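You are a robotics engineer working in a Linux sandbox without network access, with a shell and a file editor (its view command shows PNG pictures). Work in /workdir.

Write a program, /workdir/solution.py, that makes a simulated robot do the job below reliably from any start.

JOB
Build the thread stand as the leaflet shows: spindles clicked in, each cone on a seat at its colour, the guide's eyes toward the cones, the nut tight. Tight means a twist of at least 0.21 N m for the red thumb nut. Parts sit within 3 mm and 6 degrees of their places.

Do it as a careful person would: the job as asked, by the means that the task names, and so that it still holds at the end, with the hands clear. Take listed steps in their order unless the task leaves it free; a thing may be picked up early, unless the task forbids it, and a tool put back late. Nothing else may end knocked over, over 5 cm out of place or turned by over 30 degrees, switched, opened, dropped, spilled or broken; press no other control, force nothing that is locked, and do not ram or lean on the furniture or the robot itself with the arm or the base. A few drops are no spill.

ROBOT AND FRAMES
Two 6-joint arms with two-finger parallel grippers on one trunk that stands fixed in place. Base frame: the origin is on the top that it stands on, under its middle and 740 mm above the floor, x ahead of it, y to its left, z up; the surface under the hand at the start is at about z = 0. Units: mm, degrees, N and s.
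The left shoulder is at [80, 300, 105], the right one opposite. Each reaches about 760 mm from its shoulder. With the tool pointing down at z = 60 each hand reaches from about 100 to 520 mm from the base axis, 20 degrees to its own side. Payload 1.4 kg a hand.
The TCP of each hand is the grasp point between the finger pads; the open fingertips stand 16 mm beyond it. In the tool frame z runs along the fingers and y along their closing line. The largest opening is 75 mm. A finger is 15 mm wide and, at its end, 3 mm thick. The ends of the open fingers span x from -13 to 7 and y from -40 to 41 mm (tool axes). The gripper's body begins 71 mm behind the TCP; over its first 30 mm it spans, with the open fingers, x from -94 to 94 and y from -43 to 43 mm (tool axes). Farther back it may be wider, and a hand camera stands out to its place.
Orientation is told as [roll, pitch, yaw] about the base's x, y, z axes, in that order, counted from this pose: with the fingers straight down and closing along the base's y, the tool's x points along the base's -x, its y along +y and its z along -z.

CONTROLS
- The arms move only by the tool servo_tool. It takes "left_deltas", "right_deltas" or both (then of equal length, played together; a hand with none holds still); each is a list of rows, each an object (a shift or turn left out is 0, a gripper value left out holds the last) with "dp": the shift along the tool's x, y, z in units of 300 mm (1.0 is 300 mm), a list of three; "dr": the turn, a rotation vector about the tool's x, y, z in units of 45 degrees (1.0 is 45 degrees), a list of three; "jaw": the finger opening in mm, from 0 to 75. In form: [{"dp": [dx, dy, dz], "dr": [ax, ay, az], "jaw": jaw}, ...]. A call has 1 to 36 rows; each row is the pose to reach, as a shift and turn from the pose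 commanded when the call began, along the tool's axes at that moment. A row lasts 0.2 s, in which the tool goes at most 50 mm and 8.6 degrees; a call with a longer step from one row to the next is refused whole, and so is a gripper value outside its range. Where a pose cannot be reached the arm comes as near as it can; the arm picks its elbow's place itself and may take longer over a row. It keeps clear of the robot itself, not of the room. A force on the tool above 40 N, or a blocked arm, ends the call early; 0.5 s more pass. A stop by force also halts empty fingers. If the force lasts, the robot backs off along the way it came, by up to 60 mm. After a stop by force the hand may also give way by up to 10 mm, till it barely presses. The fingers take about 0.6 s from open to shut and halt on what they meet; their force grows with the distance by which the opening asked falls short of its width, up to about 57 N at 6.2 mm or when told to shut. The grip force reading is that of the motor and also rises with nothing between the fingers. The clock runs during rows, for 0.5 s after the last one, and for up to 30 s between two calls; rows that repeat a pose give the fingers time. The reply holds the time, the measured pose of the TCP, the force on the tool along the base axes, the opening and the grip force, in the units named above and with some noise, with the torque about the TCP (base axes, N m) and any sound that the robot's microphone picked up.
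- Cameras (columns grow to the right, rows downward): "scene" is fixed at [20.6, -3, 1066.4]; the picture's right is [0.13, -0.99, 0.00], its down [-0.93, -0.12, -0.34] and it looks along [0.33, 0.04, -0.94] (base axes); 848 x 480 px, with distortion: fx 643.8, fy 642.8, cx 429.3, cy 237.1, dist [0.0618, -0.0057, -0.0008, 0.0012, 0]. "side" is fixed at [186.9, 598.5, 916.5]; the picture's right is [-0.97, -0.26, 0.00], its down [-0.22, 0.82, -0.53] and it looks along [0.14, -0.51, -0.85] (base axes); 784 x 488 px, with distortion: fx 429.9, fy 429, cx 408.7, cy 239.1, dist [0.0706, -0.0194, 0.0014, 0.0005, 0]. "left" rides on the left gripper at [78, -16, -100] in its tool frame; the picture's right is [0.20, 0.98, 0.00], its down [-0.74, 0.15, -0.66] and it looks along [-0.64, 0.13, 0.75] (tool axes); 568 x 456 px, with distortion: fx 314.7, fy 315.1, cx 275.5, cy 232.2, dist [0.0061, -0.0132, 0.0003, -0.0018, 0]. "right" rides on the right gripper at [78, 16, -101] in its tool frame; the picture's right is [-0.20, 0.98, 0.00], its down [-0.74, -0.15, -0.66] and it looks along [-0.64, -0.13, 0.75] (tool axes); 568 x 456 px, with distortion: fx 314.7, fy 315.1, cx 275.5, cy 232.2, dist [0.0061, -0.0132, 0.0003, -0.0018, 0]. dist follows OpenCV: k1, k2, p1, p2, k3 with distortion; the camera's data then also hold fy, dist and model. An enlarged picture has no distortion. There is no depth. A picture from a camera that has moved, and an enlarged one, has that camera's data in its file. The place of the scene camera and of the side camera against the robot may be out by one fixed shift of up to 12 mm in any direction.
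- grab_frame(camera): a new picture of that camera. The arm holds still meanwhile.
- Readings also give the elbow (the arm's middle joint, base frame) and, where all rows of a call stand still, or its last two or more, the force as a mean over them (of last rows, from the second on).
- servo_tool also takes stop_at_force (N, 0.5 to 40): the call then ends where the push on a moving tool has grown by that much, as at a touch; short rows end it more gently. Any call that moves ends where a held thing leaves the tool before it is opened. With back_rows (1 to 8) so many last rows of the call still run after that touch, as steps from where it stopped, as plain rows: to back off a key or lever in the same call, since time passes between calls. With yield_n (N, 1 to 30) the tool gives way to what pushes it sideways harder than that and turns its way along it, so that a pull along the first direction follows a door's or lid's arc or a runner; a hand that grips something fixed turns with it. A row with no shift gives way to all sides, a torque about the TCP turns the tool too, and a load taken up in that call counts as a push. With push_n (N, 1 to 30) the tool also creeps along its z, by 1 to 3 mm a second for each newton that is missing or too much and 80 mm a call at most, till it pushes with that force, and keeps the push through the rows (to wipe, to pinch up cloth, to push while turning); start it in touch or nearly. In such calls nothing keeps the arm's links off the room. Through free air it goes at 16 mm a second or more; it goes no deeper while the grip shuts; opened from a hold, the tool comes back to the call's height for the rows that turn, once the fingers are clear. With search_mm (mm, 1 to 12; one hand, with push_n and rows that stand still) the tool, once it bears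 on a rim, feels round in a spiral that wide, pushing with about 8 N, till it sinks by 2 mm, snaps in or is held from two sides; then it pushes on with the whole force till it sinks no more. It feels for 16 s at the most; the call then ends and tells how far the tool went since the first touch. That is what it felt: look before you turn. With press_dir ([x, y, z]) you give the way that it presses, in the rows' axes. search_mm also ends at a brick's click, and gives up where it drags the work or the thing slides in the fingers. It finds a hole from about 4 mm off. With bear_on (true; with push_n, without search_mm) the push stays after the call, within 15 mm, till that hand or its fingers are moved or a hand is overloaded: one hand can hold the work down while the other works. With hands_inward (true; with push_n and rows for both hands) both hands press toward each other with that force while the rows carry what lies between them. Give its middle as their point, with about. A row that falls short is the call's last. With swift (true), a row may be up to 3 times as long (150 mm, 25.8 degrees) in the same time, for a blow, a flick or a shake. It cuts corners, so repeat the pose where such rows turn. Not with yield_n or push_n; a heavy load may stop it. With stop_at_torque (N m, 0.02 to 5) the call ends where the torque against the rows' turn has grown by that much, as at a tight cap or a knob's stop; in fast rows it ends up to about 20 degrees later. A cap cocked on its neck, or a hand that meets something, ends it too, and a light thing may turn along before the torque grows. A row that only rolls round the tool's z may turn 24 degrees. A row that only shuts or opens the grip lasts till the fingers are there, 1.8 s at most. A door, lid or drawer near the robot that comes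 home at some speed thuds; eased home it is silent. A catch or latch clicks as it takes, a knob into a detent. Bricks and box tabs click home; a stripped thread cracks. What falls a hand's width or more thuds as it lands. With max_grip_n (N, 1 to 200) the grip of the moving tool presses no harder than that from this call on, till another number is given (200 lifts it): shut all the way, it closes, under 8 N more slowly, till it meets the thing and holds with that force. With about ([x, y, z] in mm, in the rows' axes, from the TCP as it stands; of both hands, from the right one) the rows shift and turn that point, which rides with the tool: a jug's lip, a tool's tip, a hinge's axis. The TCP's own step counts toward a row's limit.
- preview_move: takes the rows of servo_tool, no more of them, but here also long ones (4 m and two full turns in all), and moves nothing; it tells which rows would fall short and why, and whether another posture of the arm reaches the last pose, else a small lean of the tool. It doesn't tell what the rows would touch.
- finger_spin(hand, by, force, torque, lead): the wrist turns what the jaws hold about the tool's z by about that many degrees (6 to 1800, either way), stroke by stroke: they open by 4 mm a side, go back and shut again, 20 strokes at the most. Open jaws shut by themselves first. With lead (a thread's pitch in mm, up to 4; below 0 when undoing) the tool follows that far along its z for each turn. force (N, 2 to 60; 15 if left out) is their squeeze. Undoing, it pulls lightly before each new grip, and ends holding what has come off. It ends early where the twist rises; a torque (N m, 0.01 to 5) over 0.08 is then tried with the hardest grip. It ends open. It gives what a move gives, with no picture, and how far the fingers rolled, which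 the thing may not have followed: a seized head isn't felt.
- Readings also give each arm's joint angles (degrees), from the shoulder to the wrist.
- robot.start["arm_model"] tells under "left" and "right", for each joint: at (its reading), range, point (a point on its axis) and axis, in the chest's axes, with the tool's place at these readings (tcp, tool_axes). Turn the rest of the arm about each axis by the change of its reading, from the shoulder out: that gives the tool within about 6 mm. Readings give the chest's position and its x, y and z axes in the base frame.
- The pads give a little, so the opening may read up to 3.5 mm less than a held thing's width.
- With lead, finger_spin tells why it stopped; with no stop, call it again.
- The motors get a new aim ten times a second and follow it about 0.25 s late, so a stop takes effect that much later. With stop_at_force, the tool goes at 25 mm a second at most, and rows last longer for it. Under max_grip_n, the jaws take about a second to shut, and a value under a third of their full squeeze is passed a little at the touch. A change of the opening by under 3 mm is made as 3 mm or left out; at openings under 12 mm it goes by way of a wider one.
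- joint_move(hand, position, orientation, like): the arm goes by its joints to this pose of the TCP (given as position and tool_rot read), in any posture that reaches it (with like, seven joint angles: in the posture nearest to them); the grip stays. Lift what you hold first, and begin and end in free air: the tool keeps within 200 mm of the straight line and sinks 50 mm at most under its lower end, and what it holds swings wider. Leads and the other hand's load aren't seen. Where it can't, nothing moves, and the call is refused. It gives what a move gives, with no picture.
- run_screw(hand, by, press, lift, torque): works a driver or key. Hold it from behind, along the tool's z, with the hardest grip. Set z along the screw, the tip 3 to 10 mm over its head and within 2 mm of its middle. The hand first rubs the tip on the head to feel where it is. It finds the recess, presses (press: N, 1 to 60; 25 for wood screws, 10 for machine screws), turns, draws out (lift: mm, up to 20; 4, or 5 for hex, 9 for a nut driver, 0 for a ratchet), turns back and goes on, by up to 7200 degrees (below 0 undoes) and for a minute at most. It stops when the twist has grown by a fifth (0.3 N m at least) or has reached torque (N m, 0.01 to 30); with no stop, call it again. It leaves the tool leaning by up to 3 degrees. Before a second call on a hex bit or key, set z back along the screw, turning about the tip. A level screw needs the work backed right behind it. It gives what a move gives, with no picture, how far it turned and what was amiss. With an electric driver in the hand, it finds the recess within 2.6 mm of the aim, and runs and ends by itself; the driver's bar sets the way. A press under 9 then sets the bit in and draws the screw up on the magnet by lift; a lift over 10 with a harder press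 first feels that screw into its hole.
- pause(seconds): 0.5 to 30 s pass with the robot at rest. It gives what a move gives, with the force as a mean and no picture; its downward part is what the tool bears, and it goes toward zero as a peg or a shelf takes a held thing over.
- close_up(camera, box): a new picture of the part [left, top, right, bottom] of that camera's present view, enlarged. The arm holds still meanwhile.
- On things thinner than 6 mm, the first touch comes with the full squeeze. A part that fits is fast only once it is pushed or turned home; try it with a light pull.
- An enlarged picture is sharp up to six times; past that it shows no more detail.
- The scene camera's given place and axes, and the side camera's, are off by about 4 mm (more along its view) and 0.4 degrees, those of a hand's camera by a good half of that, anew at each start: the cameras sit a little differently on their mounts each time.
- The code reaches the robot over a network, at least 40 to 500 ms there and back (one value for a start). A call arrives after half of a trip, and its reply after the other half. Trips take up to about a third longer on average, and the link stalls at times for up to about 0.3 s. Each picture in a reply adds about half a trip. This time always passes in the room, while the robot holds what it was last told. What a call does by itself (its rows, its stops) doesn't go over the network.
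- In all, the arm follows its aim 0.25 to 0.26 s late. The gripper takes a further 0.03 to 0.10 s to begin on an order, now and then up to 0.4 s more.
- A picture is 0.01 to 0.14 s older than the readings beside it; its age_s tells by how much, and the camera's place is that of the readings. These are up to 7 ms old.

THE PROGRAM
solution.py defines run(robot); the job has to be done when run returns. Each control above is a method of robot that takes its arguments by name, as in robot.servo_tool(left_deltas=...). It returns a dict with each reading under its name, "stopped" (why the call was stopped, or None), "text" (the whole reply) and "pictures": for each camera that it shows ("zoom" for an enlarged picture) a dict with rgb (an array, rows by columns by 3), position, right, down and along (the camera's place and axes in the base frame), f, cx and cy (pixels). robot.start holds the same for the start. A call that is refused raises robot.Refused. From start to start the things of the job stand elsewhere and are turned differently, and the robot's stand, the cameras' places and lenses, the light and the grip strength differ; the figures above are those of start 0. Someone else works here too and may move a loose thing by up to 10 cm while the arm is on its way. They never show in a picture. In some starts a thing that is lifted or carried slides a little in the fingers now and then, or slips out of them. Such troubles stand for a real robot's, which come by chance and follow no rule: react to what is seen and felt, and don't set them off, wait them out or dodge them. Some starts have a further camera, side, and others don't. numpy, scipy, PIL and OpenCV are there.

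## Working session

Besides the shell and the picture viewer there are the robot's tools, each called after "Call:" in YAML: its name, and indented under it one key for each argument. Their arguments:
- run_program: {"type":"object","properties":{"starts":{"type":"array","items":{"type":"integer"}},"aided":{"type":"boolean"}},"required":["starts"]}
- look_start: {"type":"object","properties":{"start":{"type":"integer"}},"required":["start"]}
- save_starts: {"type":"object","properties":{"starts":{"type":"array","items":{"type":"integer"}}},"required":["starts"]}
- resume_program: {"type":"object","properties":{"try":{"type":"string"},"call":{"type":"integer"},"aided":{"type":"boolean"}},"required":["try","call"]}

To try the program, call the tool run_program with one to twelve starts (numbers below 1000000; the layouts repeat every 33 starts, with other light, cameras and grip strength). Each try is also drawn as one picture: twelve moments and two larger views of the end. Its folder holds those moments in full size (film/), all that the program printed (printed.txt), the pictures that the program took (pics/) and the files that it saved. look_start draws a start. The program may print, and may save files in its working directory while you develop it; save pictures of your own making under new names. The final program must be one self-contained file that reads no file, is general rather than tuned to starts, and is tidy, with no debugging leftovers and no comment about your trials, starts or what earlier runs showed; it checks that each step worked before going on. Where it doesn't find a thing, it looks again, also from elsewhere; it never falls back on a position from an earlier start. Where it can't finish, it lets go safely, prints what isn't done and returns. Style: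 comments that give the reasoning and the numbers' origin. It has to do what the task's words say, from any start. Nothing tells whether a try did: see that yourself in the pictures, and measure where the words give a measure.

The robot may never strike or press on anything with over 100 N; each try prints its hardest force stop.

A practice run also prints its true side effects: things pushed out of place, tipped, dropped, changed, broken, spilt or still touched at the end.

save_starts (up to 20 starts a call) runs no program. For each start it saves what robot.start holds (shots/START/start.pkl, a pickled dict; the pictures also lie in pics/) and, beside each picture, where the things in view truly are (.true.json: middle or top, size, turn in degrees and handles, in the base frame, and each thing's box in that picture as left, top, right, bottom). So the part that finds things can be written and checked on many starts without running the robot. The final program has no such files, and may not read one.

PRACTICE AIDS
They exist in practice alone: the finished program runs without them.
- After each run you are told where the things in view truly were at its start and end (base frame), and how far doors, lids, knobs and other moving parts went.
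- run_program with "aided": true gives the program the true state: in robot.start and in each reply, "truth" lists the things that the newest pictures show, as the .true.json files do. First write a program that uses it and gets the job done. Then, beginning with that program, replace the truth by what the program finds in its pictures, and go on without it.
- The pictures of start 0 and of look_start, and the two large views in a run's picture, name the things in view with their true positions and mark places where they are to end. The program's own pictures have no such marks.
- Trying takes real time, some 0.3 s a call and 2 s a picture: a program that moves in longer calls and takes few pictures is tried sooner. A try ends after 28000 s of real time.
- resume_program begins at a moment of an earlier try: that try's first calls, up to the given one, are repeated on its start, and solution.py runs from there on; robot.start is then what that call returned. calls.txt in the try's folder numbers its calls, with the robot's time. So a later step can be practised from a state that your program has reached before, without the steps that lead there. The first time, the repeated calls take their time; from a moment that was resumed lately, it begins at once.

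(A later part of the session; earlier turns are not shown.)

```bash
cd /workdir; cat src/10_geometry* src/20_shapes* src/30_vision*
```

```text
import collections
import functools
import itertools

import cv2
import numpy as np
from scipy.linalg import block_diag
from scipy.optimize import least_squares
from scipy.spatial import ConvexHull
from scipy.spatial.transform import Rotation

# ----------------------------------------------------------------------------------------------
# Geometry. Poses are 4 x 4 matrices, lengths are mm, and angles are radians unless told.
# ----------------------------------------------------------------------------------------------
DEG = np.pi / 180
UP = np.array([0.0, 0.0, 1.0])


class Trouble(Exception):
    """A step did not work; the caller may look again and retry."""


def unit(v):
    v = np.asarray(v, float)
    return v / np.maximum(np.linalg.norm(v, axis=-1, keepdims=True), 1e-12)


def shift(x, y=None, z=None):
    T = np.eye(4)
    T[:3, 3] = x if y is None else (x, y, z)
    return T


def turn(axis, angle):
    """Turn about axis 0, 1 or 2; an array of angles gives an array of poses."""
    angle = np.asarray(angle, float)
    T = np.zeros(angle.shape + (4, 4))
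    i, j = (axis + 1) % 3, (axis + 2) % 3
    T[..., axis, axis] = T[..., 3, 3] = 1
    T[..., i, i] = T[..., j, j] = np.cos(angle)
    T[..., j, i] = np.sin(angle)
    T[..., i, j] = -np.sin(angle)
    return T


def pose(rotvec, place=(0, 0, 0)):
    T = shift(place)
    T[:3, :3] = Rotation.from_rotvec(rotvec).as_matrix()
    return T


def level(x, y, z=0.0, yaw=0.0):
    return shift(x, y, z) @ turn(2, yaw)


def inv(T):
    return np.linalg.inv(T)


def apply(T, points):
    """Points moved by a pose, or by each of many poses."""
    place = T[..., :3, 3] if T.ndim == 2 else T[..., None, :3, 3]
    return np.asarray(points, float) @ np.swapaxes(T[..., :3, :3], -1, -2) + place


def nudged(T, twist):
    """T turned about its own origin by twist[:3] and shifted by twist[3:], in world axes."""
    return pose(twist[:3], T[:3, 3] + twist[3:]) @ shift(-T[:3, 3]) @ T


def twist_between(A, B):
    """The twist for which nudged(A, twist) is B."""
    R = B[..., :3, :3] @ np.swapaxes(A[..., :3, :3], -1, -2)
    return np.concatenate([Rotation.from_matrix(R).as_rotvec(), B[..., :3, 3] - A[..., :3, 3]], -1)


def yaw_of(T):
    return np.arctan2(T[1, 0], T[0, 0])


def lean_of(T):
    return np.arccos(np.clip(T[2, 2], -1, 1))


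def wrap(angle):
    return (angle + np.pi) % (2 * np.pi) - np.pi


def swing(a, b):
    """The least turn, as a rotation vector, that brings direction a onto direction b."""
    axis = np.cross(unit(a), unit(b))
    return unit(axis) * np.arctan2(np.linalg.norm(axis), unit(a) @ unit(b))


def spread(T, turns, shifts):
    """Covariance of a pose, from its deviations about (degrees) and along (mm) the axes of T."""
    R = np.kron(np.eye(2), T[:3, :3])
    return R @ np.diag(np.r_[np.multiply(turns, DEG), shifts] ** 2) @ R.T


class Solid:
    """A convex solid: it hides edges from a camera and keeps the hands away."""

    def __init__(self, corners):
        hull = ConvexHull(corners)
        self.corners = hull.points[hull.vertices]
        self.facets = hull.points[hull.simplices]
        self.planes = np.unique(hull.equations.round(4), axis=0)
        self.middle = (self.corners.min(0) + self.corners.max(0)) / 2
        self.radius = np.linalg.norm(self.corners - self.middle, axis=1).max()

    def gap(self, points):
        return (points @ self.planes[:, :3].T + self.planes[:, 3]).max(-1)

    def hides(self, points, eye, grow):
        """Which points have the solid, grown by some mm, between them and the eye."""
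        start = points @ self.planes[:, :3].T + self.planes[:, 3] - grow
        rate = (eye - points) @ self.planes[:, :3].T
        cross = -start / np.where(np.abs(rate) < 1e-9, 1e-9, rate)
        enter = np.where(rate < -1e-9, cross, 0).max(1)
        leave = np.where(rate >= -1e-9, cross, 1).min(1)
        return np.maximum(enter, 0) < np.minimum(leave, 1)

    def skin(self, step):
        """Points all over the surface, about one step apart."""
        points = [self.corners]
        for facet in self.facets:
            n = int(2 * np.linalg.norm(facet - np.roll(facet, 1, 0), axis=1).max() / step) + 1
            shares = [(i, j, n - i - j) for i in range(n + 1) for j in range(n + 1 - i)]
            points.append(np.array(shares) / n @ facet)
        points = np.vstack(points)
        return points[np.unique(np.round(points / step), axis=0, return_index=True)[1]]


def box(xs, ys, zs):
    return Solid(list(itertools.product(xs, ys, zs)))


def drum(*rings):
    """A convex solid round the z axis, from (radius, z) rings."""
    angles = np.arange(20) * np.pi / 10
    return Solid([(r * np.cos(a), r * np.sin(a), z) for r, z in rings for a in angles])


# ----------------------------------------------------------------------------------------------
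# Shapes. An edge sample is a row of 12: point, tangent, outward direction, and the colour that
# the inner side has more of (zero where that depends on the background).
# ----------------------------------------------------------------------------------------------
ANY = (0, 0, 0)
BRIGHT = (1 / 3, 1 / 3, 1 / 3)
DARK = (-1 / 3, -1 / 3, -1 / 3)
RED = (0.6, -0.6, 0)


def line(a, b, outward, colour=ANY, step=3.0):
    a, b = np.array(a, float), np.array(b, float)
    n = max(3, int(np.linalg.norm(b - a) / step))
    points = a + (b - a) * ((np.arange(n) + 1) / (n + 1))[:, None]
    return np.hstack([points, np.tile(np.r_[unit(b - a), outward, colour], (n, 1))])


def ring(radius, z, colour=ANY, middle=(0, 0)):
    n = int(16 + 1.5 * radius)
    a = (np.arange(n) + 0.5) * 2 * np.pi / n
    out = np.c_[np.cos(a), np.sin(a), np.zeros(n)]
    return np.c_[out * radius + (*middle, z), np.cross(UP, out), out, np.tile(colour, (n, 1))]


def rectangle(hx, hy, z, colour=ANY, middle=(0, 0), step=3.0):
    corners = np.array([(-hx, -hy, 0), (hx, -hy, 0), (hx, hy, 0), (-hx, hy, 0)]) + (*middle, z)
    sides = [(0, -1, 0), (1, 0, 0), (0, 1, 0), (-1, 0, 0)]
    return np.vstack([line(corners[i], corners[(i + 1) % 4], sides[i], colour, step)
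                      for i in range(4)])


def uprights(hx, hy, z0, z1, middle=(0, 0), step=3.0):
    return np.vstack([line((middle[0] + i * hx, middle[1] + j * hy, z0),
                           (middle[0] + i * hx, middle[1] + j * hy, z1), (i, j, 0), ANY, step)
                      for i in (-1, 1) for j in (-1, 1)])


class Shape:
    """Solids, creases, and flanks: cones round z, whose outline depends on where the eye is."""

    def __init__(self, solids, creases=(), flanks=()):
        self.solids = solids
        self.creases = np.vstack([np.zeros((0, 12)), *creases])
        self.flanks = flanks
        self.corners = np.vstack([solid.corners for solid in solids])
        self.low, self.high = self.corners.min(0), self.corners.max(0)

    def edges(self, eye):
        rows = [self.creases]
        for r0, z0, r1, z1, colour in self.flanks:
            grazing = (r0 + (r1 - r0) * (eye[2] - z0) / (z1 - z0)) / max(np.hypot(*eye[:2]), 1e-6)
            if abs(grazing) < 0.9:
                for side in (-1, 1):
                    a = np.arctan2(eye[1], eye[0]) + side * np.arccos(grazing)
                    out = np.array([np.cos(a), np.sin(a), 0])
                    rows.append(line(out * r0 + UP * z0, out * r1 + UP * z1, out, colour,
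                                     min(3.0, abs(z1 - z0) / 8)))
        rows = np.vstack(rows)
        return rows[~self.hides(rows[:, :3], eye, -0.15)]

    def hides(self, points, eye, grow):
        hidden = np.zeros(len(points), bool)
        for solid in self.solids:
            hidden |= solid.hides(points, eye, grow)
        return hidden

    def gap(self, points):
        return np.min([solid.gap(points) for solid in self.solids], 0)

    def skin(self):
        """Points on the surface, closer together on small solids."""
        return np.vstack([solid.skin(np.clip(solid.radius / 5, 6, 30)) for solid in self.solids])


class Thing:
    """A shape at a pose. With a covariance, a fit may move it."""

    def __init__(self, name, shape, T, cov=None):
        self.name, self.shape, self.T, self.cov = name, shape, T, cov

    def at(self, T, cov=None):
        return Thing(self.name, self.shape, T, cov)

    def middle(self):
        return apply(self.T, (self.shape.low + self.shape.high) / 2)

    def size(self):
        return np.linalg.norm(self.shape.high - self.shape.low)


# The parts' sizes were measured in enlarged pictures. Each frame has its origin in the middle of
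# the part's underside and z up as the part stands in the finished stand.
PLATE_TOP = 18.0
HOLES = [(72.0 * k, -22.0) for k in range(-2, 3)]
SOCKET, SOCKET_TOP = (0.0, 40.0), 40.0


def base_shape():
    z = PLATE_TOP
    creases = [line((-182, 60, z), (182, 60, z), (0, 1, 0), BRIGHT, 6),
               line((-182, -60, z), (-182, 60, z), (-1, 0, 0), BRIGHT, 6),
               line((182, -60, z), (182, 60, z), (1, 0, 0), BRIGHT, 6),
               rectangle(7.5, 7.5, SOCKET_TOP, DARK, SOCKET),
               rectangle(16, 16, SOCKET_TOP, ANY, SOCKET, 5)]
    for x, y in HOLES:
        creases += [ring(5.2, z, DARK, (x, y)),
                    line((x - 16, -52, z), (x + 16, -52, z), (0, 1, 0), DARK, 4),
                    line((x - 16, -59, z), (x - 16, -52, z), (-1, 0, 0), DARK),
                    line((x + 16, -59, z), (x + 16, -52, z), (1, 0, 0), DARK)]
    creases += [line((x - 20, -60, z), (x + 20, -60, z), (0, -1, 0), BRIGHT, 6)
                for x in (-108, -36, 36, 108)]
    return Shape([box((-182, 182), (-60, 60), (0, z)), box((-16, 16), (24, 56), (z, SOCKET_TOP))],
                 creases)


def mast_shape():
    tenon = [(4.6, SHOULDER), (4.6, 174.8), (3.35, 176)]
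    solids = [box((-7, 7), (-7, 7), (0, SHOULDER)),
              Solid([(i * half, j * half, z) for half, z in tenon for i in (-1, 1) for j in (-1, 1)]),
              drum((3, 176), (3, 191.5), (1.9, MAST_TOP))]
    creases = [uprights(7, 7, 0, SHOULDER, step=5), rectangle(7, 7, 0, step=1.5),
               rectangle(7, 7, SHOULDER, step=1.5), uprights(4.6, 4.6, SHOULDER, 174.8, step=2),
               *(rectangle(half, half, z, step=2) for half, z in tenon[1:]), ring(1.9, MAST_TOP)]
    return Shape(solids, creases, [(3, 177, 3, 191, ANY)])


def bar_shape():
    solids = [box((-155, 155), (-10, 10), (0, 11.6))]
    creases = [rectangle(155, 9.9, 0.2, step=5), rectangle(155, 9.9, 11.6, step=5),
               uprights(155, 9.9, 0, 12), rectangle(5.05, 5.05, 11.6, step=1.5)]
    for x, _ in HOLES:
        solids.append(box((x - 5, x + 5), (-35, -25), (7, 8)))
        creases += [ring(5.4, 8.5, BRIGHT, (x, -30)),
                    *(line((x + 0.55 * side, -11, 8.5), (x + 0.55 * side, -24, 8.5), (side, 0, 0), BRIGHT)
                      for side in (-1, 1))]
    return Shape(solids, creases)


def leaflet_shape():
    """A card of 420 x 300 mm that leans back by 30 degrees, with its prop behind it."""
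    foot, top = np.array([0, 0, 6]), np.array([0, 150, 266])
    ends = np.array([(-210, 0, 0), (210, 0, 0)])
    solid = Solid([end + corner for end in ends for corner in ((0, 0, 0), foot, top, (0, 165, 0))])
    return Shape([solid], [line(*(ends + foot), (0, -1, -2), BRIGHT, 8), line(*(ends + top), top, ANY, 8),
                           *(line(end + foot, end + top, unit(end), ANY, 8) for end in ends)])


SHOULDER, MAST_TOP = 165.0, 193.0
BASE, MAST, BAR = base_shape(), mast_shape(), bar_shape()
PIN = 11.5
SPINDLE = Shape([drum((5, 1.2), (5, 93.5), (2.5, 96)), drum((8.9, PIN), (8.9, 14), (8.4, 14.6))],
                [ring(5, 1.2), ring(8.9, PIN), ring(8.4, 14.6), ring(5, 93.5), ring(2.5, 96)],
                [(4.95, 16, 4.95, 92, ANY), (4.95, 2, 4.95, 11, ANY)])
SEAT = Shape([drum((27, 0), (27, 4)), drum((13, 4), (11.75, 28), (8.5, 34))],
             [ring(27, 0), ring(27, 4), ring(8.5, 34), ring(5.5, 34, DARK)], [(13, 6, 11.75, 28, ANY)])
CONE = Shape([drum((25.4, 0), (25, 6)), drum((24.4, 6), (19, 88)), drum((12.5, 88), (11.5, 100))],
             [ring(25.4, 0), ring(24.4, 6), ring(19, 88), ring(12.5, 88), ring(11.5, 100), ring(8.9, 100, DARK)],
             [(24.3, 8, 19.15, 86, ANY), (12.4, 89, 11.6, 99, ANY)])
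NUT = Shape([drum((9, 0), (9, 4)), drum((15.15, 4), (15.15, 16))],
            [ring(9, 0, RED), ring(15.15, 4, RED), ring(15.15, 16), ring(3.35, 16)], [(9, 0, 9, 4, RED)])
RACK = Shape([box((-130, 130), (-21, 21), (0, 20.5))],
             [rectangle(130, 21, 20.5, step=6), rectangle(130, 21, 0, step=6)])
REST = Shape([box((-115, 115), (-20, 20), (0, 14))], [rectangle(115, 20, 0, step=6)])
LEAFLET = leaflet_shape()


def finger_solids(side, opening):
    """Three slices of a finger; each row is z, its outer edges along x, and its thickness."""
    rows = [(15, -7, 6.5, 3), (-12, -32, 8, 9), (-38, -64, 9, 21), (-50, -100, 10, 30), (-72, -100, 10, 35)]
    cuts = [[(x, side * (opening / 2 + y), z) for x in xs for y in (0, thickness)]
            for z, *xs, thickness in rows]
    return [Solid(cuts[0] + cuts[1]), Solid(cuts[1] + cuts[2]), Solid(cuts[2] + cuts[3] + cuts[4])]


@functools.lru_cache(None)
def hand_shape(opening):
    """The gripper in the tool frame, as the other hand's camera shows it."""
    motor = Solid(drum((29, -88), (29, -200)).corners - (44, 0, 0))
    return Shape([*finger_solids(-1, opening), *finger_solids(1, opening), motor,
                  box((-100, 10), (-45, 45), (-90, -71)), box((-95, -70), (-30, 30), (-110, -90))])


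# The camera's case and its bracket, in the camera's frame, then the arm's links in their frames.
CAMERA_CASE = Shape([box((-22, 22), (-13, 13), (-26, -1))])
BRACKET = Shape([box((-20, 76), (-22, 22), (-126, -110))])
LINKS = [Shape([drum((55, 0), (55, 150))]), Shape([box((-40, 40), (-48, 48), (-40, 300))]),
         Shape([box((-40, 275), (-40, 40), (-35, 95))]), Shape([box((-38, 38), (-45, 45), (-105, 35))])]


# ----------------------------------------------------------------------------------------------
# Vision: shapes are laid over the pictures and moved till their edges meet the pictures' edges.
# ----------------------------------------------------------------------------------------------
def camera_pose(picture):
    axes = np.stack([picture["right"], picture["down"], picture["along"]], 1)
    return pose(Rotation.from_matrix(axes).as_rotvec(), picture["position"])


class Lens:
    def __init__(self, picture):
        self.focal = np.array([picture["f"], picture.get("fy", picture["f"])])
        # cx and cy count from the picture's corner, array indices from the first pixel's middle.
        self.centre = np.array([picture["cx"], picture["cy"]]) - 0.5
        self.dist = picture.get("dist", np.zeros(5))
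        self.size = np.array(picture["rgb"].shape[1::-1])

    def project(self, local):
        depth = np.maximum(local[..., 2], 1e-3)
        x, y = np.clip(local[..., 0] / depth, -3, 3), np.clip(local[..., 1] / depth, -3, 3)
        k1, k2, p1, p2 = self.dist[:4]
        r2 = np.minimum(x * x + y * y, 2.5)
        gain = 1 + k1 * r2 + k2 * r2 * r2
        return np.stack([x * gain + 2 * p1 * x * y + p2 * (r2 + 2 * x * x),
                         y * gain + p1 * (r2 + 2 * y * y) + 2 * p2 * x * y], -1) * self.focal + self.centre

    def holds(self, pixels, border=3):
        return ((pixels > border) & (pixels < self.size - 1 - border)).all(-1)


class View:
    """A picture, its camera (a Thing without shape), and the things that may block the sight."""

    def __init__(self, picture, camera, blockers=()):
        self.lens, self.camera, self.blockers = Lens(picture), camera, list(blockers)
        self.image = cv2.GaussianBlur(picture["rgb"].astype(np.float32), (0, 0), 0.7)
        self.maps = {}

    def project(self, points):
        T = self.camera.T
        return self.lens.project((points - T[:3, 3]) @ T[:3, :3])

    def scale(self, point):
        """Pixels to the mm at this point."""
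        T = self.camera.T
        return self.lens.focal[0] / max((point - T[:3, 3]) @ T[:3, 2], 30)

    def sample(self, pixels, image=None):
        pixels = pixels.astype(np.float32)
        return cv2.remap(self.image if image is None else image, pixels[..., 0], pixels[..., 1],
                         cv2.INTER_LINEAR, borderMode=cv2.BORDER_REPLICATE)

    def sees(self, points, others=()):
        return self.lens.holds(self.project(points)) & ~hidden(
            points, self.camera.T[:3, 3], [*self.blockers, *others])

    def outline(self, thing, others=(), whole=False):
        """The thing's visible edge samples: points, pixels, outward normals and inner colours."""
        rows = thing.shape.edges(apply(inv(thing.T), self.camera.T[:3, 3]))
        if not whole:
            rows = rows[self.sees(apply(thing.T, rows[:, :3]), [o for o in others if o is not thing])]
        points = apply(thing.T, rows[:, :3])
        pixels = self.project(points)
        along, outward = (self.project(apply(thing.T, rows[:, :3] + 0.2 * rows[:, k:k + 3])) - pixels
                          for k in (3, 6))
        normals = unit(along)[:, ::-1] * (-1, 1)
        breadth = (normals * outward).sum(1) / (0.2 * self.scale(thing.middle()))
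        # A face that is seen edge-on does not show its colour.
        keep = whole | (np.abs(breadth) > 0.18) | ~rows[:, 9:].any(1)
        return points[keep], pixels[keep], (normals * np.sign(breadth + 1e-9)[:, None])[keep], rows[keep, 9:]

    def find_edges(self, pixels, normals, colours, reach):
        """For each sample, how many pixels outward its edge lies; NaN where there is none."""
        steps = np.arange(-reach - 1, reach + 1.01, 0.5)
        rays = pixels[:, None] + normals[:, None] * steps[:, None]
        sideways = (normals[:, ::-1] * (-1, 1))[:, None]
        profile = sum(self.sample(rays + sideways * k) for k in (-1.5, 0, 1.5)) / 3
        fall = profile[:, :-2] - profile[:, 2:]
        strength = np.where(colours.any(1)[:, None], np.einsum("nsc,nc->ns", fall, colours),
                            np.linalg.norm(fall, axis=2) / 3 ** 0.5)
        before, here, after = strength[:, :-2], strength[:, 1:-1], strength[:, 2:]
        steps = steps[2:-2]
        # 2.5 grey levels to the pixel stand clear of the cameras' grain.
        merit = ((here >= after) & (here > before) & (here > 2.5)) * np.sqrt(np.abs(here))
        merit = merit * np.exp(-(steps / reach) ** 2)
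        pick = np.arange(len(pixels)), merit.argmax(1)
        bend = np.minimum(before[pick] - 2 * here[pick] + after[pick], -1e-6)
        offset = steps[pick[1]] + 0.25 * (before[pick] - after[pick]) / bend
        return np.where(merit[pick] > 0, offset, np.nan)

    def edge_maps(self, slack):
        """For eight directions: is there such an edge within slack pixels (0 to 1)?"""
        if slack not in self.maps:
            smooth = cv2.GaussianBlur(self.image, (0, 0), 1.0)
            gx, gy = (cv2.Sobel(smooth, cv2.CV_32F, i, 1 - i) / 8 for i in (1, 0))
            total = np.sqrt((gx * gx + gy * gy).mean(2)) + 1e-6
            disc = cv2.getStructuringElement(cv2.MORPH_ELLIPSE, (2 * slack + 1,) * 2)
            maps = []
            for a in np.arange(8) * np.pi / 8:
                across = np.sqrt(((gx * float(np.cos(a)) + gy * float(np.sin(a))) ** 2).mean(2))
                found = (across / total) ** 8 * across ** 2 / (across ** 2 + 2.5 ** 2)
                maps.append(cv2.GaussianBlur(cv2.dilate(found, disc), (0, 0), 0.5 + slack / 2))
            self.maps[slack] = np.array(maps)
        return self.maps[slack]


def hidden(points, eye, things):
    """Which points lie behind one of the things, with 1.5 mm to spare round their outlines."""
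    result = np.zeros(len(points), bool)
    ray = unit(eye - points)
    for thing in things:
        # The rays start a little off the points, so that a thing does not hide what stands on it.
        back = inv(thing.T)
        result |= thing.shape.hides(apply(back, points + 6 * ray), apply(back, eye), 1.5)
        result |= thing.shape.gap(apply(back, points + 2 * ray)) < -0.5
    return result


def sweep(views, thing, turns, reach, step, others=(), axes=np.eye(3)[:2]):
    """Moves a thing to the best of many poses: each of the turns (poses in the thing's frame),
    shifted by up to reach along the axes. Returns the share of its outline that found edges."""
    ticks = np.arange(-(reach // step), reach // step + 1) * step
    shifts = np.array(list(itertools.product(ticks, repeat=len(axes)))) @ np.asarray(axes)
    best = (-1.0, thing.T)
    for T in [thing.T @ change for change in turns]:
        total, count = np.zeros(len(shifts)), 0
        for view in views:
            points, _, normals, _ = view.outline(thing.at(T), [o for o in others if o is not thing])
            keep = slice(None, None, len(points) // 120 + 1)
            points, normals = points[keep], normals[keep]
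            if len(points) < 10:
                continue
            maps = view.edge_maps(int(np.ceil(0.5 * step * view.scale(points.mean(0)))))
            bins = np.round(np.arctan2(normals[:, 1], normals[:, 0]) / np.pi * 8).astype(int) % 8
            pixels = view.project(points + shifts[:, None])
            u, v = np.moveaxis(np.clip(pixels + 0.5, 0, view.lens.size - 1).astype(int), -1, 0)
            total += np.where(view.lens.holds(pixels), maps[bins, v, u], 0.25).sum(1)
            count += len(points)
        # Where the edges leave a choice, as along a bar, the smaller shift wins.
        scores = total / max(count, 1) - 0.02 * (shifts ** 2).sum(1) / reach ** 2
        if scores.max() > best[0]:
            best = (scores.max(), shift(shifts[scores.argmax()]) @ T)
    thing.T = best[1]
    return best[0]


def across_sight(view, point):
    """Two directions square to the line of sight."""
    ray = unit(point - view.camera.T[:3, 3])
    first = unit(np.cross(view.camera.T[:3, 1], ray))
    return np.array([first, np.cross(ray, first)])


def align(views, things, point, reach, others):
    """Finds each thing in each picture by itself, then shifts things and cameras to agree."""
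    free = [t for t in (*things, *(view.camera for view in views)) if t.cov is not None]
    H, g = block_diag(*(inv(t.cov[3:, 3:]) for t in free)), np.zeros(3 * len(free))
    for view, thing in itertools.product(views, things):
        trial, across = thing.at(thing.T), across_sight(view, point)
        rest = [t for t in (*things, *others) if t is not thing]
        if len(view.outline(thing, rest)[0]) > 25 and sweep([view], trial, KEYED, reach, 0.7, rest, across) > 0.4:
            J = np.hstack([across * ((t is thing) - (t is view.camera)) for t in free])
            H += J.T @ J / 0.5 ** 2
            g += J.T @ across @ (trial.T - thing.T)[:3, 3] / 0.5 ** 2
    for t, step in zip(free, np.linalg.solve(H, g).reshape(-1, 3)):
        t.T = shift(step) @ t.T


def fit(views, things, reach=2.5, others=(), priors=None):
    """Moves the things and cameras that have a covariance till the edges agree.

    reach is how far off (mm) they may be at first. priors gives the poses that the covariances
    refer to, where these differ from the present ones. Each thing gets its support (the share of
    its visible samples that lie on an edge) and seen (their number); all get a posterior."""
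    free = [t for t in dict.fromkeys([*things, *(v.camera for v in views)]) if t.cov is not None]
    slot = {t: slice(6 * i, 6 * i + 6) for i, t in enumerate(free)}
    prior = {t: (priors or {}).get(t, t.T) for t in free}
    size = 6 * len(free) + len(views)
    bloom = np.zeros(len(views))  # a camera's blur widens bright things by a part of a pixel
    for share in (1, 0.7, 0.45, 0.3, 0.15, 0):
        matches = []
        for k, view in enumerate(views):
            for thing in things:
                points, pixels, normals, colours = view.outline(thing, [*things, *others])
                if len(points):
                    scale = view.scale(points.mean(0))
                    span = max(share * reach * scale, 1.5 + 0.15 * scale)
                    offsets = view.find_edges(pixels, normals, colours, span)
                    matches.append((k, thing, apply(inv(thing.T), points), normals,
                                    (pixels * normals).sum(1) + offsets, colours.sum(1), span, scale))
        for _ in range(3):
            H, g = np.zeros((size, size)), np.zeros(size)
            H[6 * len(free):, 6 * len(free):] = np.eye(len(views)) / 0.3 ** 2
            g[6 * len(free):] = bloom / 0.3 ** 2
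            for t in free:
                H[slot[t], slot[t]] = inv(t.cov)
                g[slot[t]] = inv(t.cov) @ twist_between(prior[t], t.T)
            tally = {thing: np.zeros(2) for thing in things}
            for k, thing, local, normals, goal, polarity, span, scale in matches:
                view, points = views[k], apply(thing.T, local)
                miss = (view.project(points) * normals).sum(1) + bloom[k] * polarity - goal
                miss, found = np.nan_to_num(miss), np.isfinite(miss)
                tally[thing] += (found & (np.abs(miss) < 0.8 + 0.15 * scale)).sum(), len(miss)
                eye, axes = view.camera.T[:3, 3], view.camera.T[:3, :3]
                seen = (points - eye) @ axes
                pull = np.c_[normals, -(normals * seen[:, :2]).sum(1) / seen[:, 2]] @ axes.T
                pull *= view.lens.focal[0] / seen[:, 2:]
                J = np.zeros((len(points), size))
                J[:, 6 * len(free) + k] = polarity
                for t, sign in ((thing, 1), (view.camera, -1)):
                    if t in slot:
                        J[:, slot[t]] = sign * np.c_[np.cross(points - t.T[:3, 3], pull), pull]
                # Neighbouring samples err alike, so each counts for less than its 0.2 px scatter.
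                weight = found / (1 + (miss / (0.3 * span)) ** 2) ** 2 / (0.6 + 0.15 * scale) ** 2
                H += J.T @ (J * weight[:, None])
                g += J.T @ (miss * weight)
            step = -np.linalg.solve(H, g)
            for t in free:
                t.T = nudged(t.T, step[slot[t]])
            bloom += step[6 * len(free):]
    for thing in things:
        thing.seen = int(tally[thing][0])
        thing.support = tally[thing][0] / max(tally[thing][1], 1)
    for t in free:
        t.posterior = inv(H)[slot[t], slot[t]]
```

```bash
cd /workdir; cat src/40_arm* src/45_arm* src/50_cell*
```

```text
# ----------------------------------------------------------------------------------------------
# The arms. Joint angles are kept as six radians, signed alike for both arms. The link lengths
# and joint ranges are those of robot.start["arm_model"], turned back to the zero pose.
# ----------------------------------------------------------------------------------------------
TOOL_DOWN = np.diag([-1.0, 1.0, -1.0, 1.0])
LOW = np.array([-148, -88, 2, -88, -88, -118]) * DEG
HIGH = np.array([148, 118, 175, 88, 88, 118]) * DEG
UPPER_ARM, FOREARM, WRIST, REACH = 264.0, (245.0, 0.0, 60.0), 74.0, (44.0, 0.0, 166.3)
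LINK_MASS = (1.5, 1.0, 0.5, 1.1)  # kg, rough: they only scale the sag that is calibrated
STIFFNESS = np.array([80, 80, 80, 25, 10, 10])  # N m a radian, from the force readings in a push
FRICTION = np.array([0.24, 0.5, 0.48, 0.45, 0.42, 0.33]) * DEG  # how far a joint rests behind its aim

# What may differ from the readings, as (usual value, deviation), in mm and degrees: joint zeros,
# the foot's place and tilt, the camera's mount, sag per N m of gravity, and play in the joints.
ERRORS = np.array([(0, 1.5)] * 6 + [(0, 6)] * 3 + [(0, 0.8)] * 2 + [(0, 2.5)] * 3 + [(0, 0.3)] * 3
                  + [(0, 1e-3), (0.06, 0.05), (0.14, 0.07), (0.14, 0.1), (0.27, 0.1), (0, 1e-3)]
                  + [(-0.15, 0.03), (-0.02, 0.02), (0, 0.02), (-0.02, 0.02), (-0.06, 0.03), (-0.02, 0.02)])


def links(foot, q):
    """Frames of the six joints and of the TCP; q may hold many postures."""
    q = np.moveaxis(np.asarray(q), -1, 0)
    frames = [foot @ turn(2, q[0])]
    for offset, axis, angle in (((20, 0, 105), 1, q[1]), ((0, 0, UPPER_ARM), 1, q[2] - np.pi / 2),
                                (FOREARM, 1, q[3] - np.pi / 2), ((0, 0, -WRIST), 0, -q[4]),
                                ((0, 0, 0), 2, -q[5])):
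        frames.append(frames[-1] @ shift(offset) @ turn(axis, angle))
    return frames + [frames[-1] @ TOOL_DOWN @ shift(REACH)]


def jacobian(frames, point):
    """Rows: turn and shift (mm) of a point on the hand for one radian of each joint."""
    axes = np.stack([frames[j][..., :3, k] * sign for j, (k, sign) in
                     enumerate(((2, 1), (1, 1), (1, 1), (1, 1), (0, -1), (2, -1)))], -2)
    levers = np.stack([point - frame[..., :3, 3] for frame in frames[:6]], -2)
    return np.swapaxes(np.concatenate([axes, np.cross(axes, levers)], -1), -1, -2)


def gravity(frames):
    """The joints' torque (N m) from the arm's weight."""
    places = [frame[..., :3, 3] for frame in frames]
    centres = [(places[j] + places[j + 1]) / 2 for j in (1, 2, 3)] + [0.7 * places[5] + 0.3 * places[6]]
    return sum(-9.81e-3 * mass * jacobian(frames, centre)[..., 5, :] * (np.arange(6) <= last)
               for mass, centre, last in zip(LINK_MASS, centres, (1, 2, 3, 5)))


def solve_joints(foot, T):
    """Joint angles for TCP poses, NaN where the arm is too short. The last two axes meet in the
    plane of the first four links, so the solution is closed."""
    W = inv(foot) @ T @ shift(np.negative(REACH)) @ TOOL_DOWN
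    heading = np.arctan2(W[..., 1, 3], W[..., 0, 3])
    W = turn(2, -heading) @ W
    pitch = np.arctan2(W[..., 0, 2], W[..., 2, 2])
    out = W[..., 0, 3] - 20 + WRIST * np.sin(pitch)
    up = W[..., 2, 3] - 105 + WRIST * np.cos(pitch)
    forearm = np.linalg.norm(FOREARM)
    cosine = (out ** 2 + up ** 2 - UPPER_ARM ** 2 - forearm ** 2) / (2 * UPPER_ARM * forearm)
    bend = np.arccos(np.where(np.abs(cosine) <= 1, cosine, np.nan))
    shoulder = np.arctan2(out, up) - np.arctan2(forearm * np.sin(bend), UPPER_ARM + forearm * np.cos(bend))
    elbow = bend + np.arctan2(FOREARM[2], FOREARM[0])
    return np.stack([heading, shoulder, elbow, pitch + np.pi - shoulder - elbow,
                     np.arcsin(np.clip(W[..., 1, 2], -1, 1)), -np.arctan2(W[..., 1, 0], W[..., 1, 1])], -1)


def joint_room(q):
    """Degrees to the nearest joint limit; negative where there is no such posture."""
    return np.nan_to_num(np.minimum(q - LOW, HIGH - q).min(-1) / DEG, nan=-99)


def tool_turn(heading, tilt):
    """The tool pointing down, tipped by tilt toward a heading, with its closing line level."""
    return turn(2, heading) @ turn(1, np.negative(tilt)) @ TOOL_DOWN


def eased(distance):
    """Shares of a way that is so many full rows long, with a soft start and end."""
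    n = int(np.ceil(1.5 * distance)) + 1
    t = np.arange(1, n + 1) / n
    return t * t * (3 - 2 * t)


class Arm:
    """One arm: its readings (q), its command (aim), and the model that tells where it truly is."""

    def __init__(self, cell, name):
        self.cell, self.name = cell, name
        self.side = 1 if name == "right" else -1
        self.foot = shift(*cell.reply["arm_model"][name]["point"][0][:2], 0)
        self.errors = ERRORS[:, 0].copy()
        self.q = self.aim = solve_joints(self.foot, self.read_pose())
        self.mount = inv(self.read_pose()) @ camera_pose(cell.reply["pictures"][name])
        self.way = np.zeros(6)  # on which side of its play each joint lies, -1 to 1
        self.held = self.in_hand = None

    def reading(self, what):
        return np.array(self.cell.reply[f"{self.name}_{what}"])

    def read_pose(self):
        turned = Rotation.from_euler("xyz", self.reading("tool_rot"), degrees=True)
        return pose(turned.as_rotvec(), self.reading("position")) @ TOOL_DOWN

    def update(self):
        # The pose is the finer reading, but with the elbow near straight it leaves the joints in
        # doubt. So both count, each by its scatter: 0.05 degrees and 0.1 mm.
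        q = solve_joints(self.foot, self.read_pose())
        read = (self.reading("joint angles")[[0, 1, 3, 4, 5, 6]] - (0, 0, 0, 0, 90, 0)) * DEG
        read[[0, 4, 5]] *= self.side
        frames = links(self.foot, q)
        J = jacobian(frames, frames[-1][:3, 3]) * np.repeat([1, 0.05 * DEG / 0.1], 3)[:, None]
        q = q + np.linalg.solve(J.T @ J + np.eye(6), read - q)
        self.way = np.clip(self.way + (q - self.q) / (0.15 * DEG), -1, 1)
        self.q = q
        if self.held:
            self.held.T = self.tcp() @ self.in_hand

    # The model.
    def true_foot(self, errors):
        return self.foot @ pose((*errors[9:11] * DEG, 0), errors[6:9])

    def bias(self, q, way, errors):
        return (errors[:6] + errors[17:23] * gravity(links(self.foot, q)) + errors[23:] * way) * DEG

    def frames(self, q, way=0, errors=None):
        errors = self.errors if errors is None else errors
        return links(self.true_foot(errors), q + self.bias(q, way, errors))

    def lens_mount(self, errors=None):
        errors = self.errors if errors is None else errors
        return shift(errors[11:14]) @ self.mount @ pose(errors[14:17] * DEG)

    def tcp(self):
        return self.frames(self.q, self.way)[-1]

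    def joints_for(self, T, way=0):
        """The readings at which the TCP is truly at T."""
        q = solve_joints(self.true_foot(self.errors), T)
        return q - self.bias(q - self.errors[:6] * DEG, way, self.errors)

    def body(self, q=None, opening=None):
        """The hand and the links as things, at present or for many postures."""
        frames = self.frames(self.q, self.way) if q is None else self.frames(q)
        opening = self.reading("gripper_width") if opening is None else opening
        return [Thing("hand", hand_shape(2 * round(float(opening) / 2)), frames[-1]),
                Thing("camera", CAMERA_CASE, frames[-1] @ self.lens_mount()),
                Thing("bracket", BRACKET, frames[-1]),
                *(Thing("link", LINKS[j], frames[j]) for j in (3, 2, 1, 0))]

    # Motion.
    def send(self, aims, jaw=None, **options):
        """Commands these postures, one to a row. A call's rows count from its first pose, so
        20 rows of 8 degrees keep their turn under half a circle."""
        path = np.vstack([self.aim, aims])
        poses = links(self.foot, path)[-1]
        steps = np.linalg.norm(twist_between(poses[:-1], poses[1:]).reshape(-1, 2, 3), axis=2)
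        parts = (steps / (8.3 * DEG, 48)).max(1).astype(int) + 1
        aims = [aim for a, b, n in zip(path, path[1:], parts) for aim in np.linspace(a, b, n + 1)[1:]]
        for first in range(0, len(aims), 20):
            batch = np.array(aims[first:first + 20])
            rows = [{"dp": (T[:3, 3] / 300).tolist(),
                     "dr": (Rotation.from_matrix(T[:3, :3]).as_rotvec() / (45 * DEG)).tolist(),
                     **({} if jaw is None else {"jaw": float(jaw)})}
                    for T in inv(links(self.foot, self.aim)[-1]) @ links(self.foot, batch)[-1]]
            reply = self.cell.call("servo_tool", **{self.name + "_deltas": rows}, **options)
            self.aim = batch[-1]
            if reply["stopped"] or "out of reach" in reply["text"]:
                self.take_up_command()
                raise Trouble(f"the {self.name} arm stopped: {reply['stopped'] or 'out of reach'}")

    def take_up_command(self):
        """Rows count from the command, which a stop leaves unknown. joint_move sets it anew."""
        T = links(self.foot, self.q)[-1]
        self.aim = self.q
        turned = Rotation.from_matrix((T @ TOOL_DOWN)[:3, :3]).as_euler("xyz", degrees=True)
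        self.cell.call("joint_move", hand=self.name, position=T[:3, 3].tolist(),
                       orientation=turned.tolist())

    def lead(self, lead, step):
        """How far the command must lead for a step. A joint that goes on keeps its lag; one that
        turns back gets a little less than its usual friction, as falling short is easier to mend."""
        onward = np.maximum(lead * np.sign(step), 0.75 * FRICTION)
        return np.sign(step) * np.where(np.abs(step) > 0.7 * DEG, FRICTION, np.minimum(onward, 2.5 * FRICTION))

    def follow(self, postures, jaw=None, wait=0, **options):
        """Goes through the postures, after some rows' wait for the fingers. Each joint's command
        leads by what its friction takes."""
        lead, resting, aims = self.aim - self.q, self.q, [self.aim] * wait
        for q in postures:
            moving = np.abs(q - resting) > 0.05 * DEG
            lead = np.where(moving, self.lead(lead, q - resting), lead)
            resting = np.where(moving, q, resting)
            aims.append(np.clip(resting + lead, LOW, HIGH))
        self.send(aims + aims[-1:], jaw, **options)

    def line_to(self, T, pace=25.0):
        """Postures along the straight line to T, up to pace mm apart."""
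        start = self.tcp()
        twist = twist_between(start, T)
        rows = max(np.linalg.norm(twist[3:]) / pace, np.linalg.norm(twist[:3]) / (6 * DEG))
        poses = np.array([nudged(start, twist * share) for share in eased(rows)])
        plain = self.joints_for(poses)
        if joint_room(plain).min() < 0.5:
            raise Trouble(f"the {self.name} arm cannot reach along that line")
        steps = np.diff(np.vstack([self.joints_for(start), plain]), axis=0)
        ways = itertools.accumulate(steps, lambda way, step: np.clip(way + step / (0.08 * DEG), -1, 1),
                                    initial=self.way)
        return self.joints_for(poses, np.array(list(ways))[1:])

    def glide(self, T, pace=25.0, jaw=None):
        self.follow(self.line_to(T, pace), jaw)

    def settle(self, T, within=0.5, point=(0, 0, 0)):
        """Brings a point on the hand (tool frame) to within so many mm of its place at T, seen
        from above. The big joints stick and slip by some mm, so the wrist does the last part."""
        for _ in range(5):
            here = apply(self.tcp(), point)
            miss = apply(T, point) - here
            if np.linalg.norm(miss) > 3:
                self.glide(T)
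            elif np.linalg.norm(miss[:2]) > within:
                step = np.zeros(6)
                step[3:5] = np.linalg.solve(jacobian(self.frames(self.q), here)[3:5, 3:5], miss[:2])
                self.follow([self.q + step])
            else:
                break

    def bear(self, T, point, force, torque=(0, 0, 0)):
        """The command at which the hand, held at T, presses on a point with this force (N) and
        torque (N m). Simply aiming deeper would push sideways as well."""
        q = self.joints_for(T)
        J = jacobian(self.frames(q), point)
        return q + (np.dot(torque, J[:3]) + np.dot(force, J[3:]) / 1000) / STIFFNESS

    def ramp(self, aims, step=1.0):
        """Moves the command through these postures, by some degrees a row, and rests."""
        rows = [self.aim]
        for aim in aims:
            rows += list(np.linspace(rows[-1], aim, int(np.abs(aim - rows[-1]).max() / (step * DEG)) + 2)[1:])
        self.send(rows[1:] + rows[-1:] * 2)

    def jaws(self, opening, rows=4, **options):
        self.send([self.aim] * rows, opening, **options)


# ----------------------------------------------------------------------------------------------
# The cell: both arms, the cameras and all that is known to stand on the table.
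# ----------------------------------------------------------------------------------------------
FAR = 45.0  # clearances beyond this all count the same


def clearance(movers, obstacles):
    """The least gap between the movers, which have many poses each, and the obstacles."""
    points = np.concatenate([apply(m.T, m.shape.skin) for m in movers], -2).astype(np.float32)
    gaps = np.full(len(points), FAR)
    low, high = points.min(1), points.max(1)
    for thing in obstacles:
        corners = apply(thing.T, thing.shape.corners)
        lo, hi = corners.min(0) - FAR, corners.max(0) + FAR
        rows = np.flatnonzero(((high > lo) & (low < hi)).all(1))
        row, column = np.nonzero(((points[rows] > lo) & (points[rows] < hi)).all(2))
        if len(row):
            np.minimum.at(gaps, rows[row], thing.shape.gap(apply(inv(thing.T), points[rows[row], column])))
    return gaps


def canopy(height, with_leaflet=False):
    """Room to keep out of where it is not known what stands there: the table up to some height,
    and the strip beyond the arms' reach in which a leaflet may lean."""
    solids = [box((130, 900), (-900, 900), (0, height))]
    if with_leaflet:
        solids.append(Solid([(x, y, z) for y in (-900, 900) for x, z in ((510, 0), (670, 280), (900, 280), (900, 0))]))
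    return Thing("canopy", Shape(solids), np.eye(4))


class Cell:
    def __init__(self, robot):
        self.robot, self.reply = robot, robot.start
        self.random = np.random.default_rng(0)
        self.arms = [Arm(self, "left"), Arm(self, "right")]
        self.fixed = {name: picture for name, picture in robot.start["pictures"].items()
                      if name not in ("left", "right")}
        self.places = {name: camera_pose(picture) for name, picture in self.fixed.items()}
        self.lenses = {name: Lens(picture) for name, picture in robot.start["pictures"].items()}
        self.things = []
        # The table, sunk a little as fingertips have to work right on it, and the scene camera's pole.
        self.fixtures = [Thing("table", Shape([box((-500, 1500), (-1500, 1500), (-100, -10))]), np.eye(4)),
                         Thing("pole", Shape([drum((65, 0), (65, 70)), drum((40, 0), (40, 1000))]), np.eye(4))]
        self.unknown = [canopy(205, True)]

    def call(self, name, **arguments):
        try:
            reply = getattr(self.robot, name)(**arguments)
        except self.robot.Refused as refusal:
            raise Trouble(f"{name} was refused: {refusal}")
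        if "left_position" in reply:
            self.reply = reply
            for arm in self.arms:
                arm.update()
        return reply

    def other(self, arm):
        return self.arms[arm is self.arms[0]]

    # Pictures.
    def view(self, eye, about=None, width=None):
        """A picture by an arm or a fixed camera; enlarged if a point and a width (mm) are given."""
        name = eye.name if isinstance(eye, Arm) else eye
        T = eye.tcp() @ eye.lens_mount() if isinstance(eye, Arm) else self.places[name]
        lens = self.lenses[name]
        if about is None:
            picture = self.call("grab_frame", camera=name)["pictures"][name]
        else:
            local = apply(inv(T), about)
            # Six times is the most that an enlarged picture resolves.
            half = np.clip(width / 2 * lens.focal[0] / max(local[2], 30), lens.size[1] / 12, lens.size[1] / 2)
            half = half * lens.size / lens.size[1]
            middle = np.clip(lens.project(local), half, lens.size - half)
            frame = [int(round(v)) for v in (*(middle - half), *(middle + half))]
            picture = self.call("close_up", camera=name, box=frame)["pictures"]["zoom"]
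        return View(picture, Thing(name, None, T), self.blockers(eye))

    def blockers(self, eye):
        return [part for arm in self.arms for part in arm.body()
                if not (arm is eye and part.name in ("camera", "bracket"))] + self.fixtures[1:] * (eye != "scene")

    # Keeping clear.
    def standing(self, *without):
        held = [arm.held for arm in self.arms]
        return [thing for thing in self.things if thing not in held and thing not in without]

    def room(self, arm, postures, opening=None, around=None):
        """For each posture, the arm's clearance. Unless the obstacles are given, all count, and
        so does what the arm carries."""
        hand, camera, bracket, wrist, forearm, upper_arm = arm.body(postures, opening)[:6]
        movers, gaps = [hand, camera, bracket], []
        if around is None:
            other = self.other(arm)
            around = self.standing() + self.unknown + other.body() + [other.held] * bool(other.held)
            if arm.held:
                movers.append(arm.held.at(hand.T @ arm.in_hand))
                gaps.append(clearance([arm.held.at(inv(upper_arm.T) @ movers[-1].T)], [upper_arm.at(KEYED[0])]))
        around = around + self.fixtures
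        # The links are only roughly known, so they keep 10 mm more.
        return np.min([*gaps, clearance(movers, [*around, arm.body()[-1]]),
                       clearance([wrist, forearm], around) - 10, clearance([camera], self.fixtures) - 10], 0)

    def raised(self, arm, q, rise):
        """The posture with the hand so much higher; it tips outward where the wrist runs out."""
        T = arm.frames(q)[-1]
        inward = unit((arm.foot[:3, 3] - T[:3, 3]) * (1, 1, 0))
        for pull in (0, 30, 60, 100, 150):
            high = arm.joints_for(shift(UP * rise + inward * pull) @ T)
            if np.isfinite(high).all():
                return np.clip(high, LOW + 3 * DEG, HIGH - 3 * DEG)
        return q

    def rows_through(self, arm, corners):
        """Postures along straight lines in joint space, paced to 40 mm and 7 degrees a row."""
        fine = np.vstack([np.linspace(a, b, 30) for a, b in zip(corners, corners[1:])])
        poses = links(arm.foot, fine)[-1]
        steps = twist_between(poses[:-1], poses[1:])
        rows = np.maximum.reduce([np.linalg.norm(steps[:, 3:], axis=1) / 40,
                                  np.linalg.norm(steps[:, :3], axis=1) / (7 * DEG),
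                                  np.abs(np.diff(fine, axis=0)).max(1) / (9 * DEG)])
        done = np.r_[0, np.cumsum(rows + 1e-9)]
        # Three rows to speed up and three to slow down.
        speeds = np.minimum(1, np.minimum(*(np.arange(1, int(done[-1]) + 5)[::k] for k in (1, -1))) / 4)
        marks = np.cumsum(speeds) / speeds.sum() * done[-1]
        return np.stack([np.interp(marks, done, joint) for joint in fine.T], 1)

    def route(self, arm, goal, opening=None):
        """Rows to a posture that keep 25 mm from all things, less only near the two ends."""
        if joint_room(goal) < 0:
            return None
        heights = [arm.frames(q)[-1][2, 3] for q in (arm.q, goal)]
        best = (-np.inf, None)
        for height in (0, 140, 200, 260, 320, 400):
            tops = [self.raised(arm, q, max(height - z, 25 * (height > 0))) for q, z in zip((arm.q, goal), heights)]
            rows = self.rows_through(arm, [arm.q, *(tops if height else []), goal])
            path = np.vstack([arm.q, rows])
            checked = np.vstack([path[0], np.stack([(path[1:] + path[:-1]) / 2, path[1:]], 1).reshape(-1, 6)])
            gaps = self.room(arm, checked, opening)
            places = links(arm.foot, checked)[-1][:, :3, 3]
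            ends = [gaps[k] - 3 + 0.2 * np.linalg.norm(places - places[k], axis=1) for k in (0, -1)]
            spare = (gaps - np.minimum(np.minimum(*ends), 25)).min()
            if spare > best[0]:
                best = (spare, rows)
            if spare >= 0:
                break
        return best[1] if best[0] > -8 else None

    def travel(self, arm, goal, opening=None):
        rows = self.route(arm, goal, opening)
        if rows is None:
            raise Trouble(f"no free way for the {arm.name} arm")
        arm.follow(rows, opening)

    def park(self, arm):
        """High up and turned to its own side, where it is out of the way and of the pictures."""
        heading = -arm.side * 50 * DEG
        place = arm.foot[:3, 3] + (290 * np.cos(heading), 290 * np.sin(heading), 330)
        goal = arm.joints_for(shift(place) @ tool_turn(heading, 40 * DEG))
        if np.abs(goal - arm.q).max() > 3 * DEG:
            self.travel(arm, goal)

    # Looking.
    def outlooks(self, arm, target, distance, elevation, bearing=(-180, 180), count=20000):
        """Postures in which the hand's camera has the target in the half of its picture that
        the fingers leave free. The ranges tell where the camera may be, seen from the target."""
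        far = self.random.uniform(*distance, count)
        up, around, roll, pitch, pan = (self.random.uniform(*span, count) * DEG for span in
                                        (elevation, bearing, (-180, 180), (-27, -12), (-20, 20)))
        T = shift(target) @ turn(2, around) @ turn(1, -up - np.pi / 2)
        T[:, :3, 3] -= T[:, :3, 2] * far[:, None]
        postures = arm.joints_for(T @ turn(2, roll) @ turn(1, pan) @ turn(0, pitch) @ inv(arm.lens_mount()))
        # Near its own foot the arm would refuse to go on.
        frames = links(arm.foot, np.nan_to_num(postures))
        outside = np.min([np.linalg.norm((T[:, :2, 3] - arm.foot[:2, 3]), axis=1)
                          for T in (frames[-1], frames[-1] @ arm.mount)], 0) > 150
        return postures[(joint_room(postures) > 6) & outside & (np.abs(postures[:, 0]) < 110 * DEG)]

    def sight(self, arm, q, points, things):
        """The share of the points that the arm's camera would see from this posture."""
        hand = arm.body(q)[0]
        T = hand.T @ arm.lens_mount()
        inside = self.lenses[arm.name].holds(self.lenses[arm.name].project(apply(inv(T), points)), 10)
        return (inside & ~hidden(points, T[:3, 3], [hand, *self.other(arm).body(), *things])).mean()

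    def go_and_look(self, arm, postures, points, things, costs=0.0, needed=0.85):
        """Goes to the nearest of the postures that is free and shows the points."""
        costs = costs + np.linalg.norm((postures - arm.q) * (1, 1, 1, 0.7, 0.7, 0.5), axis=1)
        ranked = []
        for q in itertools.islice(self.free(arm, postures[np.argsort(costs)]), 120):
            share = self.sight(arm, q, points, things)
            if share > 0.3:
                ranked.append((-min(share, needed), len(ranked), q))
            if sum(entry[0] == -needed for entry in ranked) == 3:
                break
        for _, _, q in sorted(ranked)[:6]:
            rows = self.route(arm, q)
            if rows is not None:
                arm.follow(rows)
                return True
        return False

    def free(self, arm, postures):
        """Those of the postures, in their order, that keep 20 mm from everything."""
        for first in range(0, len(postures), 40):
            batch = postures[first:first + 40]
            # A camera has no need to dip among the cones.
            above = clearance(arm.body(batch)[:2], [canopy(105)])
            yield from batch[np.minimum(self.room(arm, batch) - 10, above) > 20]
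```

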